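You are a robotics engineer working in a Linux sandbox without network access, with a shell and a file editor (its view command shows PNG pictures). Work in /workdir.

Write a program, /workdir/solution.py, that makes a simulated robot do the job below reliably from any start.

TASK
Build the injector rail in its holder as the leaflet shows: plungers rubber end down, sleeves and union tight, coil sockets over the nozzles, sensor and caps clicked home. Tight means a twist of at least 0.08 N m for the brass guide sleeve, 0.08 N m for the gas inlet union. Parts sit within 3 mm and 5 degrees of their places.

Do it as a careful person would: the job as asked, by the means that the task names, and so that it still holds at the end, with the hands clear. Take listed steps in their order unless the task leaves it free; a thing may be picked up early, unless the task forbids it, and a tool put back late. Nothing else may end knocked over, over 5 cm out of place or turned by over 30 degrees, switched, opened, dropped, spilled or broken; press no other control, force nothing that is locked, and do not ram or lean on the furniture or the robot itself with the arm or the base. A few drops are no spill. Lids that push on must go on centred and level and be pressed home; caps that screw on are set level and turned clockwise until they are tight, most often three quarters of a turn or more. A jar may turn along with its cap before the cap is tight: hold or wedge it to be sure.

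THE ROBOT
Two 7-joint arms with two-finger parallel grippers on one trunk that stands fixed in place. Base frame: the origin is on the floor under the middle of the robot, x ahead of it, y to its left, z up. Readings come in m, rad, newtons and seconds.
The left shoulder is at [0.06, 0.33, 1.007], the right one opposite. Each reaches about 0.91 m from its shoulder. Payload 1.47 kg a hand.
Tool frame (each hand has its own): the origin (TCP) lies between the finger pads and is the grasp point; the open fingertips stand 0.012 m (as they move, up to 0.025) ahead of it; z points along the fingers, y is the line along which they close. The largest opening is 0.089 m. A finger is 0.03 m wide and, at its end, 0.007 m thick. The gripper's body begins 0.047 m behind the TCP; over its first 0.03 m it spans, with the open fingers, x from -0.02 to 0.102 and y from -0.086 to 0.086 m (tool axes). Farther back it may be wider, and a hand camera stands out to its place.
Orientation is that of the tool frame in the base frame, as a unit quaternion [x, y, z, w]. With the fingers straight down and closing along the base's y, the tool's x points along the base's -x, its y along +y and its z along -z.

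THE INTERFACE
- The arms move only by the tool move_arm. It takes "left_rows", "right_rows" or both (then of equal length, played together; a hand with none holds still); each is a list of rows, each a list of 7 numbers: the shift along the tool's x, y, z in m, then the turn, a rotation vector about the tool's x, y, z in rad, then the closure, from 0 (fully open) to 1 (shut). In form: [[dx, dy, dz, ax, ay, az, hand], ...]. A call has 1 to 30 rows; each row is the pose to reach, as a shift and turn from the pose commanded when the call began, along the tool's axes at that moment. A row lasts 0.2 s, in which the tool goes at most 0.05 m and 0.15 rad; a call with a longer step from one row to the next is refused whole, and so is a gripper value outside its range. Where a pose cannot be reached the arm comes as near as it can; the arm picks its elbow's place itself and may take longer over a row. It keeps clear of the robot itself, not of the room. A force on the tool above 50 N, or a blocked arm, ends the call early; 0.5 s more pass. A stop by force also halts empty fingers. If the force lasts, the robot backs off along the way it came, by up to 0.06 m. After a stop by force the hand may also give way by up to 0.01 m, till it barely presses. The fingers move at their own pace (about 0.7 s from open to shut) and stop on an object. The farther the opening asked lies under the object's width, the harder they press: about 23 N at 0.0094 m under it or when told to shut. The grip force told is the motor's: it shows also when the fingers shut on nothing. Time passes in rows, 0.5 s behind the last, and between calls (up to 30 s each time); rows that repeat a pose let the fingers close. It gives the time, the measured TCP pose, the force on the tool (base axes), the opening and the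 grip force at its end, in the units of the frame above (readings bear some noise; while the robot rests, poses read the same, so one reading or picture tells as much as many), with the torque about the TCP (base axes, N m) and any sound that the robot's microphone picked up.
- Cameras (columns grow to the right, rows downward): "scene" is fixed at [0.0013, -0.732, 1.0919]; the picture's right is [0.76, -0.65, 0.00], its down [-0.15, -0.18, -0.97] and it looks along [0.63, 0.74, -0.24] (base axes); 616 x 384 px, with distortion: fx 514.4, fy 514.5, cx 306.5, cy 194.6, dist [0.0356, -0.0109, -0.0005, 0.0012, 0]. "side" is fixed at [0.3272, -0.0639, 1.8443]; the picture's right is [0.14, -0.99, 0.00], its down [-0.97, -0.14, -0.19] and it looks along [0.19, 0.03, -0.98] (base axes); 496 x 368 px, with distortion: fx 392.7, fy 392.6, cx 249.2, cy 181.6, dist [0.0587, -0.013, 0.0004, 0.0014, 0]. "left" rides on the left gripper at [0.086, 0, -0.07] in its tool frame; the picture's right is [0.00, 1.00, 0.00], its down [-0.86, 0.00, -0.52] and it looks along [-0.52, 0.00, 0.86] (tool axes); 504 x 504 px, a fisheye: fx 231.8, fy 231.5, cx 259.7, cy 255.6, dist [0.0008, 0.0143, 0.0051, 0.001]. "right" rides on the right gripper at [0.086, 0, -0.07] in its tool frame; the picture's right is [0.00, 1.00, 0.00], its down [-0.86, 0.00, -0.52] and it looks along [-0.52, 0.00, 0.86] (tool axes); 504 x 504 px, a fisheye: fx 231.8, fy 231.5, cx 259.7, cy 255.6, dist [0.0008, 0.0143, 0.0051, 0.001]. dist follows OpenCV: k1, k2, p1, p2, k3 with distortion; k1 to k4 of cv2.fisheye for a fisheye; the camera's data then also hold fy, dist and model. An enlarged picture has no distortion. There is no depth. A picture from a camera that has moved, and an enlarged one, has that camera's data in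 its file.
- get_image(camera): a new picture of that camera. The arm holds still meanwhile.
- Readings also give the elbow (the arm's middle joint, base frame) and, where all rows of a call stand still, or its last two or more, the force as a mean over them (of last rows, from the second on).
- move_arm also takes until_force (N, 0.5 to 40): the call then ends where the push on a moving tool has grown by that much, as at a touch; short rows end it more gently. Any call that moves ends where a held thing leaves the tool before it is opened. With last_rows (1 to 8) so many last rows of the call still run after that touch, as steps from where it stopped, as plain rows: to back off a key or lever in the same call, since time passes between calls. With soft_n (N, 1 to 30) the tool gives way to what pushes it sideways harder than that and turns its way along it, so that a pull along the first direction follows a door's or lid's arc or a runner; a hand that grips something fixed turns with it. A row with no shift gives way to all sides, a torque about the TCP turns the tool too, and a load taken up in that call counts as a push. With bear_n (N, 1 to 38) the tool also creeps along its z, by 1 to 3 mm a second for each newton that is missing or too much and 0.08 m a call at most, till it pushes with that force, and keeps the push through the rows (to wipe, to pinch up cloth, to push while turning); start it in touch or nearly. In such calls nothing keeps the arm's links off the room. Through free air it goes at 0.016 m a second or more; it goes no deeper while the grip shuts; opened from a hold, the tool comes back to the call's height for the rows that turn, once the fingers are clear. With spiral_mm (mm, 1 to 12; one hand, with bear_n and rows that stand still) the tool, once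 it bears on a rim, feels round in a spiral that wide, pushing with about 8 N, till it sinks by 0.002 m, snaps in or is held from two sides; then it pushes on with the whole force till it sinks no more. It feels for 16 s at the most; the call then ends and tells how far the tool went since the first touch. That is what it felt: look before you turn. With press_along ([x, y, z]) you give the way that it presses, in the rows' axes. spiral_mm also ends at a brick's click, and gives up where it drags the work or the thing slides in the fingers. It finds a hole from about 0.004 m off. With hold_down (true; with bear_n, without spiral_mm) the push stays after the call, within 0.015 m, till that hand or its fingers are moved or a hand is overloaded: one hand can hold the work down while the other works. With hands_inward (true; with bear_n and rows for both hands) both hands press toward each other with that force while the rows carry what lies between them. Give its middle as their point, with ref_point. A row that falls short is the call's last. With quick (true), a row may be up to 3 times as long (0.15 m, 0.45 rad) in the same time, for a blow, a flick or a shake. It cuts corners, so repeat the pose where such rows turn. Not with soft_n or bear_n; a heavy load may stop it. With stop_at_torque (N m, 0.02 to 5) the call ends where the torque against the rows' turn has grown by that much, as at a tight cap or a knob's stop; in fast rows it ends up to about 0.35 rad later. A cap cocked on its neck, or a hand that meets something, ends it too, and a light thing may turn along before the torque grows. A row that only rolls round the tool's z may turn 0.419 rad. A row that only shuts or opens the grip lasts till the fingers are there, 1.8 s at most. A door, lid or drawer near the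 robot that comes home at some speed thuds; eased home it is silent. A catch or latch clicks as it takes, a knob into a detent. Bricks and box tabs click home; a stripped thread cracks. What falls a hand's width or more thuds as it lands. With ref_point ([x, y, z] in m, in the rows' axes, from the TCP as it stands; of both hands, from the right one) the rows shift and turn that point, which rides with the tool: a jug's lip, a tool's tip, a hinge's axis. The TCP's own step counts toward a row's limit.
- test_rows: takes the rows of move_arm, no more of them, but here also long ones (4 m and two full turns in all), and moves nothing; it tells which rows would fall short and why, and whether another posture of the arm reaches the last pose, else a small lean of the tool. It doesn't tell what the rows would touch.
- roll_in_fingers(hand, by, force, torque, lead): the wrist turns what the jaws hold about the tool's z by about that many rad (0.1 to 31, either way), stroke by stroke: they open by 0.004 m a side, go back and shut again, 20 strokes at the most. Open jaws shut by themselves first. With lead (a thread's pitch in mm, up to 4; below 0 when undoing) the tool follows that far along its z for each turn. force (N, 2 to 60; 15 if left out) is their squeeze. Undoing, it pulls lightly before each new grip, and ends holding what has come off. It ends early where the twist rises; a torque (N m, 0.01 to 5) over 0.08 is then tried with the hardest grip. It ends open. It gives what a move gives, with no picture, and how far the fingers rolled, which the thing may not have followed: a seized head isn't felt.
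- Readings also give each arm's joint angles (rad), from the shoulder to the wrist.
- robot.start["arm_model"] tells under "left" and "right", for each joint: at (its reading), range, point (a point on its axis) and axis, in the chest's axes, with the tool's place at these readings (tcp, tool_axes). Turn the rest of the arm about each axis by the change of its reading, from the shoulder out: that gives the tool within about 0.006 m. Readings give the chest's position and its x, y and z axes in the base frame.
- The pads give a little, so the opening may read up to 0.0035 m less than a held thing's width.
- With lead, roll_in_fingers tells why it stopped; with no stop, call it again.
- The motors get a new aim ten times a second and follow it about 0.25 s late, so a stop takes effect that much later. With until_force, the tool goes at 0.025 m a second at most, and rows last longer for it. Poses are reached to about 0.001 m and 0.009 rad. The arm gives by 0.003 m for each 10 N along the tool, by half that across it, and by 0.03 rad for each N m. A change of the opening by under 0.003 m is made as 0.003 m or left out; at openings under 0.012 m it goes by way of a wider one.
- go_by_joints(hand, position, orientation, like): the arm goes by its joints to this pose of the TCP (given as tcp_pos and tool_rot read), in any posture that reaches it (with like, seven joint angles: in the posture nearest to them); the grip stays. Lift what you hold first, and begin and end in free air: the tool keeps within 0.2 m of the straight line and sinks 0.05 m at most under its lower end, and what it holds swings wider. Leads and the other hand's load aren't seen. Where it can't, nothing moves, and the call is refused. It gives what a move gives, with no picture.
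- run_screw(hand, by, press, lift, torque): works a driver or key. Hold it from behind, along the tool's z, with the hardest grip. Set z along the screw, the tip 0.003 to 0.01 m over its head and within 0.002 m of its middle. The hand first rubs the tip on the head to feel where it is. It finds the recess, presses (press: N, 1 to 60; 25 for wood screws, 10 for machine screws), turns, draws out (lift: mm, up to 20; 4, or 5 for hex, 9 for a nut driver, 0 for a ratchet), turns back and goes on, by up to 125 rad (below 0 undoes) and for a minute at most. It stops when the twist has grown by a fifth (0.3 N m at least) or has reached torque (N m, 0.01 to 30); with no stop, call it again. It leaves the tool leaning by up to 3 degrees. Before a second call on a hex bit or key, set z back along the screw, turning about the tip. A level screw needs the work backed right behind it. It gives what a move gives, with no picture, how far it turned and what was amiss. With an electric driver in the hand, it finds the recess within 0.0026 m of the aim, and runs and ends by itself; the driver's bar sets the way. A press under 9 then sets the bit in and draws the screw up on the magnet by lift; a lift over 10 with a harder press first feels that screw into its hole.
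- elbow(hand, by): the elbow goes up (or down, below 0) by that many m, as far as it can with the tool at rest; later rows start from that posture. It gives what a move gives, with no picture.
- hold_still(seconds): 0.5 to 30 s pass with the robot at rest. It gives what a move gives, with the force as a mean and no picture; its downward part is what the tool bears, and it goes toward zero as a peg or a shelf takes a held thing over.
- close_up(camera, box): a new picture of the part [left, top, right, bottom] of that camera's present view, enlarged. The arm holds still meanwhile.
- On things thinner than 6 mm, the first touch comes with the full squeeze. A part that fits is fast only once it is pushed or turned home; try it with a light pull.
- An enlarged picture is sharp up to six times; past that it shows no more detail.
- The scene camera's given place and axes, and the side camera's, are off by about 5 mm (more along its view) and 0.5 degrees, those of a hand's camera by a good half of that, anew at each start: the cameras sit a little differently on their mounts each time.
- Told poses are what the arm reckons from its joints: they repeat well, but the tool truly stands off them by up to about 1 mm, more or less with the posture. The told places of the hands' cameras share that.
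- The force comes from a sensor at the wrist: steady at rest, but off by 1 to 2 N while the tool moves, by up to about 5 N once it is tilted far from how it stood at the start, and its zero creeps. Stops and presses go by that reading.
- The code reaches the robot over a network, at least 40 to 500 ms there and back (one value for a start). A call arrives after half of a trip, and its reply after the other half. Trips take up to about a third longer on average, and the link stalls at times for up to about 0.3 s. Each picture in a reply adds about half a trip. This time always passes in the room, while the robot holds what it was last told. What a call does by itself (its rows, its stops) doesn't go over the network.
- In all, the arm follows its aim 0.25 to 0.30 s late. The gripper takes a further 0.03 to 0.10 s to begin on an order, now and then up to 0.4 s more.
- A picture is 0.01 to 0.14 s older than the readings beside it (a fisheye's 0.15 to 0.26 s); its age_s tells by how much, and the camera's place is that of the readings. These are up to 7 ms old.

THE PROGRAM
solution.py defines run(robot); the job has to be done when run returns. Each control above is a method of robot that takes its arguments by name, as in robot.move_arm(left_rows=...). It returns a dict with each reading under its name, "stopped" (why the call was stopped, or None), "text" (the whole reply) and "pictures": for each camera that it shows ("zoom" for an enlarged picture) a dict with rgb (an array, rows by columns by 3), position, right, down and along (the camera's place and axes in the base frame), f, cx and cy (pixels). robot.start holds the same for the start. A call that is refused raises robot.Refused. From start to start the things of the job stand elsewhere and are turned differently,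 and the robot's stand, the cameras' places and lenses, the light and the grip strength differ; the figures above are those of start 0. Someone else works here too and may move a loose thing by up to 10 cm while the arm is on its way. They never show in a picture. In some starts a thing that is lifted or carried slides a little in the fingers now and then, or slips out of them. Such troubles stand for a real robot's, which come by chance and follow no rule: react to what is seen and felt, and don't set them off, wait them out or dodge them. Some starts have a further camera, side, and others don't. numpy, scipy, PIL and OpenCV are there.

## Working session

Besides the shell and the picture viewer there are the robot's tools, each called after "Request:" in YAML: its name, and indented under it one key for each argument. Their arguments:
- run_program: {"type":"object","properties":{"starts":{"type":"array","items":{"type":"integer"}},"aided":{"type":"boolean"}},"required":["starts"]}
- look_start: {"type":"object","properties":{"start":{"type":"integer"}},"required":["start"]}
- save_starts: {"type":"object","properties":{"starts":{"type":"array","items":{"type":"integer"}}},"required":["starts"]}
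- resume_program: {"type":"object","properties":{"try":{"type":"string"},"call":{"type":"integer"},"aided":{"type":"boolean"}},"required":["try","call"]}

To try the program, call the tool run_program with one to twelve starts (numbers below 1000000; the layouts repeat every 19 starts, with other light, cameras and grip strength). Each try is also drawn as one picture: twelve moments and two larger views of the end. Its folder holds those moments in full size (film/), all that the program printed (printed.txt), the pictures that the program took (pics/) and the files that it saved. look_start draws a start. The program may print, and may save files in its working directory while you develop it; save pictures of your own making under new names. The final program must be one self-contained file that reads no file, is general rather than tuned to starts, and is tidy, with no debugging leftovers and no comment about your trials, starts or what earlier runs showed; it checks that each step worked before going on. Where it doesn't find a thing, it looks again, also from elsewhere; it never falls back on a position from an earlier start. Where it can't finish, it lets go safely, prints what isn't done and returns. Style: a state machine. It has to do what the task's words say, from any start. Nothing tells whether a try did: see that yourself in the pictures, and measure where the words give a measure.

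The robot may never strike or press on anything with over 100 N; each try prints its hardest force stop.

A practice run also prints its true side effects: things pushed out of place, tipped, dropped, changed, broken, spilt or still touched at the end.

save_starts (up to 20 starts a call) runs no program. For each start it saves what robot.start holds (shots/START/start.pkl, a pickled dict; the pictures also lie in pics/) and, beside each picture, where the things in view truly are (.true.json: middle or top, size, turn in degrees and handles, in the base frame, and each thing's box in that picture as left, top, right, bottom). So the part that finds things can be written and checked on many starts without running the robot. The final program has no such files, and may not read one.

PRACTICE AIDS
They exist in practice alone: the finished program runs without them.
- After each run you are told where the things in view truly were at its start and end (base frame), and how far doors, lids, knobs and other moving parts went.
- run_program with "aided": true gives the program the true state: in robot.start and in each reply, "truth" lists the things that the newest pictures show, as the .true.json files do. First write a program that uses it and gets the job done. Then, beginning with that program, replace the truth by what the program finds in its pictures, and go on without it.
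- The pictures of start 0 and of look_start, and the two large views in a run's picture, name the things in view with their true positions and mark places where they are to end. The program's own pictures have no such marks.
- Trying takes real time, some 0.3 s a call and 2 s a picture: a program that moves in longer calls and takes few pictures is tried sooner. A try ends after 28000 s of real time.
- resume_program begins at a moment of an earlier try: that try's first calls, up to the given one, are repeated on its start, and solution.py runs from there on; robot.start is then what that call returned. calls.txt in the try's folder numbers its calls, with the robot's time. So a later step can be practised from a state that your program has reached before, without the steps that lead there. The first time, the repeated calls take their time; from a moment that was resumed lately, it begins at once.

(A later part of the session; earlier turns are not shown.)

Request:
run_program:
  starts: [49,56,38,40,41,44,45,48]

```text
start 49: the program ran to its end; ended at 1328 s after 619 calls; force stops 0; side effects: none; picture: runs/031_start49/film.png
truly, at the start (base frame, m): injector rail middle [0.531, 0.066, 0.755], turned 39.0 degrees; injector plunger middle [0.708, 0.524, 0.758], turned 133.0 degrees; injector coil middle [0.607, 0.406, 0.755], turned 73.0 degrees; injector plunger middle [0.735, 0.38, 0.768], turned -90.0 degrees; injector coil middle [0.594, 0.316, 0.755], turned -111.0 degrees; injector plunger middle [0.675, 0.346, 0.758], turned -139.0 degrees; injector coil middle [0.675, -0.104, 0.755], turned 42.0 degrees; injector plunger middle [0.494, 0.243, 0.758], turned 140.0 degrees; injector coil middle [0.768, -0.236, 0.755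], turned -171.0 degrees; brass guide sleeve middle [0.652, -0.289, 0.75], turned 127.0 degrees; coil retaining cap middle [0.823, 0.475, 0.746], turned 130.0 degrees; brass guide sleeve middle [0.585, -0.185, 0.75], turned -145.0 degrees; coil retaining cap middle [0.622, 0.218, 0.746], turned 165.0 degrees; brass guide sleeve middle [0.449, -0.287, 0.75], turned -61.0 degrees; coil retaining cap middle [0.714, -0.229, 0.746], turned 116.0 degrees; brass guide sleeve middle [0.784, -0.075, 0.75], turned -128.0 degrees
truly, at the end (base frame, m): injector rail middle [0.676, 0.1, 0.763], turned -90.0 degrees; injector plunger middle [0.685, 0.037, 0.78], turned 137.0 degrees; injector coil middle [0.607, 0.406, 0.755], turned 73.0 degrees; injector plunger middle [0.685, 0.079, 0.78], turned -96.0 degrees; injector coil middle [0.594, 0.316, 0.755], turned -111.0 degrees; injector plunger middle [0.685, 0.121, 0.78], turned -143.0 degrees; injector coil middle [0.675, -0.104, 0.755], turned 42.0 degrees; injector plunger middle [0.685, 0.163, 0.78], turned 138.0 degrees; injector coil middle [0.768, -0.236, 0.755], turned -171.0 degrees; brass guide sleeve middle [0.685, 0.079, 0.799], turned -60.0 degrees; coil retaining cap middle [0.582, 0.14, 0.746], turned 130.0 degrees; brass guide sleeve middle [0.685, 0.037, 0.799], turned 89.0 degrees; coil retaining cap middle [0.622, 0.218, 0.746], turned 165.0 degrees; brass guide sleeve middle [0.685, 0.121, 0.799], turned 120.0 degrees; coil retaining cap middle [0.714, -0.229, 0.746], turned 116.0 degrees; brass guide sleeve middle [0.685, 0.163, 0.799], turned 105.0 degrees
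align: a sleeve was dropped on purpose
align: a sleeve was dropped on purpose
align: a sleeve was dropped on purpose
approach: a sensor is not where it was
align: a union was dropped on purpose
There is no way to bring a union to its seat.
Not done: union, coil A, coil B, coil C, coil D, cap A, cap B, cap C, cap D
real 813 s, cpu 105 s

start 56: the program ran to its end; ended at 2315 s after 939 calls; force stops 0; side effects: none; picture: runs/031_start56/film.png
truly, at the start (base frame, m): injector rail middle [0.403, -0.028, 0.755], turned -99.0 degrees; injector plunger middle [0.531, 0.327, 0.758], turned -95.0 degrees; injector coil middle [0.602, 0.3, 0.755], turned 151.0 degrees; injector plunger middle [0.76, 0.313, 0.768], turned -95.0 degrees; injector coil middle [0.549, 0.159, 0.755], turned -161.0 degrees; injector plunger middle [0.756, 0.277, 0.768], turned -95.0 degrees; injector coil middle [0.542, -0.335, 0.755], turned 14.0 degrees; injector plunger middle [0.677, 0.232, 0.758], turned -128.0 degrees; injector coil middle [0.564, -0.182, 0.755], turned -46.0 degrees; brass guide sleeve middle [0.564, -0.113, 0.75], turned -77.0 degrees; coil retaining cap middle [0.614, 0.362, 0.746], turned 105.0 degrees; brass guide sleeve middle [0.729, 0.132, 0.75], turned 46.0 degrees; coil retaining cap middle [0.542, 0.078, 0.746], turned -92.0 degrees; brass guide sleeve middle [0.572, -0.42, 0.75], turned 8.0 degrees; coil retaining cap middle [0.482, -0.109, 0.746], turned -96.0 degrees; brass guide sleeve middle [0.739, 0.015, 0.75], turned -61.0 degrees
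truly, at the end (base frame, m): injector rail middle [0.625, 0.05, 0.763], turned -90.0 degrees; injector plunger middle [0.635, 0.029, 0.78], turned -100.0 degrees; injector coil middle [0.602, 0.3, 0.755], turned 151.0 degrees; injector plunger middle [0.635, -0.013, 0.78], turned -106.0 degrees; injector coil middle [0.549, 0.159, 0.755], turned -161.0 degrees; injector plunger middle [0.635, 0.071, 0.78], turned -100.0 degrees; injector coil middle [0.512, -0.016, 0.754], turned 98.0 degrees; injector plunger middle [0.635, 0.113, 0.78], turned -122.0 degrees; injector coil middle [0.521, -0.163, 0.761], turned -64.0 degrees; brass guide sleeve middle [0.635, -0.013, 0.799], turned 111.0 degrees; coil retaining cap middle [0.614, 0.362, 0.746], turned 105.0 degrees; brass guide sleeve middle [0.635, 0.071, 0.799], turned 39.0 degrees; coil retaining cap middle [0.542, 0.078, 0.746], turned -92.0 degrees; brass guide sleeve middle [0.635, 0.029, 0.799], turned -43.0 degrees; coil retaining cap middle [0.482, -0.109, 0.746], turned -96.0 degrees; brass guide sleeve middle [0.635, 0.113, 0.799], turned 5.0 degrees
align: a plunger was dropped on purpose
approach: a sleeve is not where it was
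align: a sleeve was dropped on purpose
align: a sleeve was dropped on purpose
put_down: a sleeve did not stay as it was set down
align: a sleeve was dropped on purpose
align: a coil was dropped on purpose
approach: a coil is not where it was
align: a coil was dropped on purpose
dev stop
real 1360 s, cpu 281 s

start 38: the program ran to its end; ended at 1656 s after 768 calls; force stops 0; side effects: none; picture: runs/031_start38/film.png
truly, at the start (base frame, m): injector rail middle [0.556, -0.151, 0.755], turned 10.0 degrees; injector plunger middle [0.583, 0.321, 0.758], turned 164.0 degrees; injector coil middle [0.654, 0.348, 0.755], turned 4.0 degrees; injector plunger middle [0.753, 0.324, 0.768], turned -93.0 degrees; injector coil middle [0.539, 0.23, 0.755], turned 92.0 degrees; injector plunger middle [0.751, 0.288, 0.768], turned -93.0 degrees; injector coil middle [0.744, -0.369, 0.755], turned -18.0 degrees; injector plunger middle [0.653, 0.231, 0.758], turned 112.0 degrees; injector coil middle [0.49, -0.288, 0.755], turned 179.0 degrees; brass guide sleeve middle [0.742, -0.242, 0.75], turned 157.0 degrees; coil retaining cap middle [0.456, 0.183, 0.746], turned -43.0 degrees; brass guide sleeve middle [0.532, -0.231, 0.75], turned -177.0 degrees; coil retaining cap middle [0.611, 0.035, 0.746], turned -103.0 degrees; brass guide sleeve middle [0.646, -0.354, 0.75], turned 20.0 degrees; coil retaining cap middle [0.534, 0.089, 0.746], turned 132.0 degrees; brass guide sleeve middle [0.815, -0.146, 0.75], turned 180.0 degrees
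truly, at the end (base frame, m): injector rail middle [0.676, 0.05, 0.763], turned -90.0 degrees; injector plunger middle [0.685, 0.029, 0.78], turned -147.0 degrees; injector coil middle [0.654, 0.348, 0.755], turned 4.0 degrees; injector plunger middle [0.685, -0.013, 0.78], turned -121.0 degrees; injector coil middle [0.539, 0.23, 0.755], turned 92.0 degrees; injector plunger middle [0.685, 0.071, 0.78], turned -145.0 degrees; injector coil middle [0.744, -0.369, 0.755], turned -18.0 degrees; injector plunger middle [0.685, 0.113, 0.78], turned 114.0 degrees; injector coil middle [0.49, -0.288, 0.755], turned 179.0 degrees; brass guide sleeve middle [0.685, 0.113, 0.799], turned -165.0 degrees; coil retaining cap middle [0.456, 0.183, 0.746], turned -43.0 degrees; brass guide sleeve middle [0.685, 0.071, 0.799], turned 30.0 degrees; coil retaining cap middle [0.492, 0.097, 0.75], turned 7.0 degrees; brass guide sleeve middle [0.685, 0.029, 0.799], turned 105.0 degrees; coil retaining cap middle [0.524, 0.091, 0.746], turned 123.0 degrees; brass guide sleeve middle [0.685, -0.013, 0.799], turned -61.0 degrees
align: a rail was dropped on purpose
align: a plunger was dropped on purpose
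align: a plunger was dropped on purpose
insert: the plunger B does not go in
align: a plunger was dropped on purpose
approach: a plunger is not where it was
align: a sleeve was dropped on purpose
align: a sleeve was dropped on purpose
verify: a union is not in its seat
There is no way to bring a union to its seat.
Not done: union, coil A, coil B, coil C, coil D, cap A, cap B, cap C, cap D
real 984 s, cpu 139 s

start 40: the program ran to its end; ended at 1239 s after 501 calls; force stops 0; side effects: none; picture: runs/031_start40/film.png
truly, at the start (base frame, m): injector rail middle [0.479, 0.059, 0.755], turned -87.0 degrees; injector plunger middle [0.576, 0.394, 0.768], turned -89.0 degrees; injector coil middle [0.779, 0.438, 0.755], turned -149.0 degrees; injector plunger middle [0.576, 0.358, 0.768], turned -89.0 degrees; injector coil middle [0.705, 0.137, 0.755], turned -170.0 degrees; injector plunger middle [0.577, 0.322, 0.768], turned -89.0 degrees; injector coil middle [0.367, 0.192, 0.755], turned -171.0 degrees; injector plunger middle [0.69, 0.292, 0.758], turned 19.0 degrees; injector coil middle [0.649, 0.047, 0.755], turned -95.0 degrees; brass guide sleeve middle [0.764, -0.169, 0.75], turned 101.0 degrees; coil retaining cap middle [0.419, 0.4, 0.746], turned 67.0 degrees; brass guide sleeve middle [0.405, -0.185, 0.75], turned 46.0 degrees; coil retaining cap middle [0.333, 0.138, 0.746], turned 87.0 degrees; brass guide sleeve middle [0.601, -0.27, 0.75], turned 21.0 degrees; coil retaining cap middle [0.62, -0.335, 0.746], turned -132.0 degrees; brass guide sleeve middle [0.476, -0.095, 0.75], turned 5.0 degrees
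truly, at the end (base frame, m): injector rail middle [0.576, 0.1, 0.763], turned -90.0 degrees; injector plunger middle [0.585, 0.037, 0.78], turned -89.0 degrees; injector coil middle [0.779, 0.438, 0.755], turned -149.0 degrees; injector plunger middle [0.585, 0.079, 0.78], turned -90.0 degrees; injector coil middle [0.705, 0.137, 0.755], turned -170.0 degrees; injector plunger middle [0.585, 0.121, 0.78], turned -88.0 degrees; injector coil middle [0.367, 0.192, 0.755], turned -171.0 degrees; injector plunger middle [0.586, 0.163, 0.78], turned 16.0 degrees; injector coil middle [0.649, 0.047, 0.755], turned -95.0 degrees; brass guide sleeve middle [0.585, 0.163, 0.799], turned -97.0 degrees; coil retaining cap middle [0.419, 0.4, 0.746], turned 67.0 degrees; brass guide sleeve middle [0.585, 0.079, 0.799], turned -43.0 degrees; coil retaining cap middle [0.333, 0.138, 0.746], turned 87.0 degrees; brass guide sleeve middle [0.585, 0.121, 0.799], turned -148.0 degrees; coil retaining cap middle [0.62, -0.335, 0.746], turned -132.0 degrees; brass guide sleeve middle [0.585, 0.037, 0.799], turned -61.0 degrees
align: a sleeve was dropped on purpose
align: a sensor was dropped on purpose
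align: a sensor was dropped on purpose
align: a sensor was dropped on purpose
There is no way to bring a sensor to its seat.
Not done: sensor, union, coil A, coil B, coil C, coil D, cap A, cap B, cap C, cap D
real 734 s, cpu 92 s

start 41: the program ran to its end; ended at 1286 s after 687 calls; force stops 0; side effects: none; picture: runs/031_start41/film.png
truly, at the start (base frame, m): injector rail middle [0.531, -0.019, 0.755], turned -6.0 degrees; injector plunger middle [0.686, 0.381, 0.758], turned -136.0 degrees; injector coil middle [0.591, 0.401, 0.755], turned 94.0 degrees; injector plunger middle [0.774, 0.269, 0.768], turned -85.0 degrees; injector coil middle [0.633, 0.265, 0.755], turned -46.0 degrees; injector plunger middle [0.581, 0.321, 0.758], turned -168.0 degrees; injector coil middle [0.882, -0.165, 0.755], turned 115.0 degrees; injector plunger middle [0.78, 0.198, 0.768], turned -85.0 degrees; injector coil middle [0.488, -0.26, 0.755], turned 90.0 degrees; brass guide sleeve middle [0.77, -0.024, 0.75], turned 56.0 degrees; coil retaining cap middle [0.491, 0.249, 0.746], turned 76.0 degrees; brass guide sleeve middle [0.843, -0.27, 0.75], turned 83.0 degrees; coil retaining cap middle [0.615, 0.096, 0.746], turned 161.0 degrees; brass guide sleeve middle [0.499, -0.115, 0.75], turned 168.0 degrees; coil retaining cap middle [0.731, -0.379, 0.746], turned -60.0 degrees; brass guide sleeve middle [0.792, -0.18, 0.75], turned -68.0 degrees
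truly, at the end (base frame, m): injector rail middle [0.676, 0.05, 0.763], turned -90.0 degrees; injector plunger middle [0.686, 0.114, 0.78], turned -131.0 degrees; injector coil middle [0.591, 0.401, 0.755], turned 94.0 degrees; injector plunger middle [0.774, 0.269, 0.768], turned -85.0 degrees; injector coil middle [0.633, 0.265, 0.755], turned -46.0 degrees; injector plunger middle [0.82, 0.068, 0.746], turned -175.0 degrees; injector coil middle [0.882, -0.165, 0.755], turned 115.0 degrees; injector plunger middle [0.78, 0.198, 0.768], turned -85.0 degrees; injector coil middle [0.488, -0.26, 0.755], turned 90.0 degrees; brass guide sleeve middle [0.77, -0.024, 0.75], turned 56.0 degrees; coil retaining cap middle [0.491, 0.249, 0.746], turned 76.0 degrees; brass guide sleeve middle [0.843, -0.27, 0.75], turned 83.0 degrees; coil retaining cap middle [0.177, 0.112, 0.052], turned -66.0 degrees; brass guide sleeve middle [0.499, -0.115, 0.75], turned 168.0 degrees; coil retaining cap middle [0.731, -0.379, 0.746], turned -60.0 degrees; brass guide sleeve middle [0.792, -0.18, 0.75], turned -68.0 degrees
align: a rail was dropped on purpose
put_down: a rail did not stay as it was set down
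align: a rail was dropped on purpose
align: a rail was dropped on purpose
align: a rail was dropped on purpose
put_down: a rail slipped out of the fingers
align: a rail was dropped on purpose
align: a plunger was dropped on purpose
align: a plunger was dropped on purpose
dev stop
real 882 s, cpu 172 s

start 44: the program ran to its end; ended at 1879 s after 979 calls; force stops 0; side effects: none; picture: runs/031_start44/film.png
truly, at the start (base frame, m): injector rail middle [0.482, 0.237, 0.755], turned 84.0 degrees; injector plunger middle [0.626, 0.427, 0.758], turned 77.0 degrees; injector coil middle [0.523, 0.408, 0.755], turned 168.0 degrees; injector plunger middle [0.662, 0.303, 0.768], turned -87.0 degrees; injector coil middle [0.661, 0.019, 0.755], turned -109.0 degrees; injector plunger middle [0.664, 0.267, 0.768], turned -87.0 degrees; injector coil middle [0.633, -0.087, 0.755], turned 148.0 degrees; injector plunger middle [0.589, 0.175, 0.766], turned -51.0 degrees; injector coil middle [0.401, -0.025, 0.755], turned 141.0 degrees; brass guide sleeve middle [0.527, -0.297, 0.75], turned 150.0 degrees; coil retaining cap middle [0.461, 0.437, 0.746], turned 157.0 degrees; brass guide sleeve middle [0.617, -0.25, 0.75], turned 144.0 degrees; coil retaining cap middle [0.402, 0.25, 0.746], turned 46.0 degrees; brass guide sleeve middle [0.472, 0.039, 0.75], turned 170.0 degrees; coil retaining cap middle [0.575, -0.125, 0.746], turned -58.0 degrees; brass guide sleeve middle [0.385, 0.095, 0.75], turned 62.0 degrees
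truly, at the end (base frame, m): injector rail middle [0.576, 0.1, 0.763], turned -90.0 degrees; injector plunger middle [0.574, 0.096, 0.784], turned 33.0 degrees; injector coil middle [0.523, 0.408, 0.755], turned 168.0 degrees; injector plunger middle [0.585, 0.121, 0.78], turned -89.0 degrees; injector coil middle [0.475, 0.122, 0.755], turned -108.0 degrees; injector plunger middle [0.585, 0.163, 0.78], turned -81.0 degrees; injector coil middle [0.633, -0.087, 0.755], turned 148.0 degrees; injector plunger middle [0.585, 0.037, 0.78], turned -86.0 degrees; injector coil middle [0.401, -0.025, 0.755], turned 141.0 degrees; brass guide sleeve middle [0.527, -0.297, 0.75], turned 150.0 degrees; coil retaining cap middle [0.461, 0.437, 0.746], turned 157.0 degrees; brass guide sleeve middle [0.617, -0.25, 0.75], turned 144.0 degrees; coil retaining cap middle [0.402, 0.25, 0.746], turned 46.0 degrees; brass guide sleeve middle [0.472, 0.039, 0.75], turned 170.0 degrees; coil retaining cap middle [0.575, -0.125, 0.746], turned -58.0 degrees; brass guide sleeve middle [0.385, 0.095, 0.75], turned 62.0 degrees
align: a plunger was dropped on purpose
align: a plunger was dropped on purpose
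approach: a plunger is not where it was
approach: a plunger is not where it was
approach: a plunger is not where it was
approach: a plunger is not where it was
approach: a plunger is not where it was
approach: a plunger is not where it was
approach: a plunger is not where it was
approach: a plunger is not where it was
approach: a plunger is not where it was
approach: a plunger is not where it was
approach: a plunger is not where it was
approach: a plunger is not where it was
approach: a plunger is not where it was
align: a plunger was dropped on purpose
There is no way to bring a plunger to its seat.
Not done: plunger C, sleeve A, sleeve B, sleeve C, sleeve D, sensor, union, coil A, coil B, coil C, coil D, cap A, cap B, cap C, cap D
real 1293 s, cpu 441 s

start 45: the program ran to its end; ended at 833 s after 514 calls; force stops 0; side effects: none; picture: runs/031_start45/film.png
truly, at the start (base frame, m): injector rail middle [0.519, 0.033, 0.755], turned 69.0 degrees; injector plunger middle [0.765, 0.424, 0.758], turned 121.0 degrees; injector coil middle [0.533, 0.291, 0.755], turned 139.0 degrees; injector plunger middle [0.724, 0.278, 0.768], turned -86.0 degrees; injector coil middle [0.611, 0.229, 0.755], turned -98.0 degrees; injector plunger middle [0.726, 0.242, 0.768], turned -86.0 degrees; injector coil middle [0.671, -0.318, 0.755], turned 157.0 degrees; injector plunger middle [0.734, 0.056, 0.758], turned -45.0 degrees; injector coil middle [0.703, -0.009, 0.755], turned -84.0 degrees; brass guide sleeve middle [0.724, -0.131, 0.75], turned -129.0 degrees; coil retaining cap middle [0.663, 0.445, 0.746], turned -168.0 degrees; brass guide sleeve middle [0.503, -0.149, 0.75], turned -1.0 degrees; coil retaining cap middle [0.497, 0.231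, 0.746], turned -77.0 degrees; brass guide sleeve middle [0.693, -0.397, 0.75], turned -24.0 degrees; coil retaining cap middle [0.499, -0.235, 0.746], turned 124.0 degrees; brass guide sleeve middle [0.521, -0.311, 0.75], turned 176.0 degrees
truly, at the end (base frame, m): injector rail middle [0.625, 0.0, 0.763], turned -90.0 degrees; injector plunger middle [0.634, -0.033, 0.784], turned 170.0 degrees; injector coil middle [0.533, 0.291, 0.755], turned 139.0 degrees; injector plunger middle [0.635, 0.021, 0.78], turned -79.0 degrees; injector coil middle [0.611, 0.229, 0.755], turned -98.0 degrees; injector plunger middle [0.635, 0.063, 0.78], turned -81.0 degrees; injector coil middle [0.671, -0.318, 0.755], turned 157.0 degrees; injector plunger middle [0.635, -0.062, 0.78], turned -47.0 degrees; injector coil middle [0.703, -0.009, 0.755], turned -84.0 degrees; brass guide sleeve middle [0.724, -0.131, 0.75], turned -129.0 degrees; coil retaining cap middle [0.663, 0.445, 0.746], turned -168.0 degrees; brass guide sleeve middle [0.503, -0.149, 0.75], turned -1.0 degrees; coil retaining cap middle [0.497, 0.231, 0.746], turned -77.0 degrees; brass guide sleeve middle [0.693, -0.397, 0.75], turned -24.0 degrees; coil retaining cap middle [0.499, -0.235, 0.746], turned 124.0 degrees; brass guide sleeve middle [0.521, -0.311, 0.75], turned 176.0 degrees
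align: a rail was dropped on purpose
align: a rail was dropped on purpose
grasp: a rail is not between the fingers
grasp: a rail slipped out of the fingers
put_down: a rail did not stay as it was set down
align: a rail was dropped on purpose
align: a plunger was dropped on purpose
approach: a plunger is not where it was
align: a plunger was dropped on purpose
align: the left hand did not get to its goal: out of reach
align: the left hand did not get to its goal: out of reach
align: a plunger was dropped on purpose
put_down: a plunger did not stay as it was set down
There is no way to bring a plunger to its seat.
Not done: plunger C, sleeve A, sleeve B, sleeve C, sleeve D, sensor, union, coil A, coil B, coil C, coil D, cap A, cap B, cap C, cap D
real 633 s, cpu 126 s

start 48: the program ran to its end; ended at 2440 s after 984 calls; force stops 0; side effects: none; picture: runs/031_start48/film.png
truly, at the start (base frame, m): injector rail middle [0.553, 0.008, 0.755], turned -89.0 degrees; injector plunger middle [0.656, 0.236, 0.746], turned 103.0 degrees; injector coil middle [0.646, 0.309, 0.755], turned 20.0 degrees; injector plunger middle [0.721, 0.178, 0.768], turned -85.0 degrees; injector coil middle [0.413, 0.02, 0.755], turned 102.0 degrees; injector plunger middle [0.724, 0.142, 0.768], turned -85.0 degrees; injector coil middle [0.475, -0.047, 0.755], turned -74.0 degrees; injector plunger middle [0.636, 0.218, 0.758], turned -48.0 degrees; injector coil middle [0.509, -0.307, 0.755], turned -29.0 degrees; brass guide sleeve middle [0.584, -0.359, 0.75], turned -66.0 degrees; coil retaining cap middle [0.725, 0.309, 0.746], turned -80.0 degrees; brass guide sleeve middle [0.527, -0.192, 0.75], turned 55.0 degrees; coil retaining cap middle [0.554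, 0.184, 0.746], turned 19.0 degrees; brass guide sleeve middle [0.822, -0.327, 0.75], turned 174.0 degrees; coil retaining cap middle [0.721, -0.304, 0.746], turned -32.0 degrees; brass guide sleeve middle [0.406, -0.152, 0.75], turned 101.0 degrees
truly, at the end (base frame, m): injector rail middle [0.625, 0.0, 0.763], turned -90.0 degrees; injector plunger middle [0.635, -0.063, 0.78], turned 33.0 degrees; injector coil middle [0.629, 0.063, 0.802], turned -90.0 degrees; injector plunger middle [0.635, 0.021, 0.78], turned -75.0 degrees; injector coil middle [0.629, 0.021, 0.802], turned -90.0 degrees; injector plunger middle [0.635, 0.063, 0.78], turned -72.0 degrees; injector coil middle [0.629, -0.063, 0.802], turned -90.0 degrees; injector plunger middle [0.635, -0.021, 0.78], turned -44.0 degrees; injector coil middle [0.629, -0.022, 0.802], turned -89.0 degrees; brass guide sleeve middle [0.635, -0.021, 0.799], turned 124.0 degrees; coil retaining cap middle [0.676, 0.088, 0.75], turned -100.0 degrees; brass guide sleeve middle [0.635, 0.063, 0.799], turned -142.0 degrees; coil retaining cap middle [0.635, 0.063, 0.824], turned 19.0 degrees; brass guide sleeve middle [0.635, 0.021, 0.799], turned -28.0 degrees; coil retaining cap middle [0.635, -0.021, 0.824], turned -29.0 degrees; brass guide sleeve middle [0.635, -0.063, 0.799], turned -44.0 degrees
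grasp: a sleeve slipped out of the fingers
approach: a sleeve is not where it was
align: a sleeve was dropped on purpose
approach: a sleeve is not where it was
align: a sensor slipped out of the fingers
align: a coil slipped out of the fingers
approach: a coil is not where it was
grasp: a coil slipped out of the fingers
put_down: a coil slipped out of the fingers
put_down: something is in the way under a coil
put_down: something is in the way under a coil
put_down: something is in the way under a coil
put_down: a coil slipped out of the fingers
align: a coil was dropped on purpose
align: a cap was dropped on purpose
approach: a cap is not where it was
There is no way to bring a cap to its seat.
Not done: cap B
real 1397 s, cpu 241 s
```

```bash
cd /workdir; ls; wc -l src/*.py; ls runs | tail -20
```

```text
__pycache__
data
dev
pics
runs
shots
solution.py
src
start0
   229 src/a_geometry.py
   229 src/b_things.py
   169 src/c_arm.py
   217 src/d_camera.py
   183 src/e_vision.py
   257 src/f_scene.py
   267 src/g_planner.py
   241 src/h_hand.py
   364 src/i_job.py
     6 src/z_run.py
  2162 total
030_start20
030_start23
030_start24
030_start27
030_start28
030_start30
030_start32
030_start33
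030_start34
030_start35
030_start36
030_start37
031_start38
031_start40
031_start41
031_start44
031_start45
031_start48
031_start49
031_start56
```

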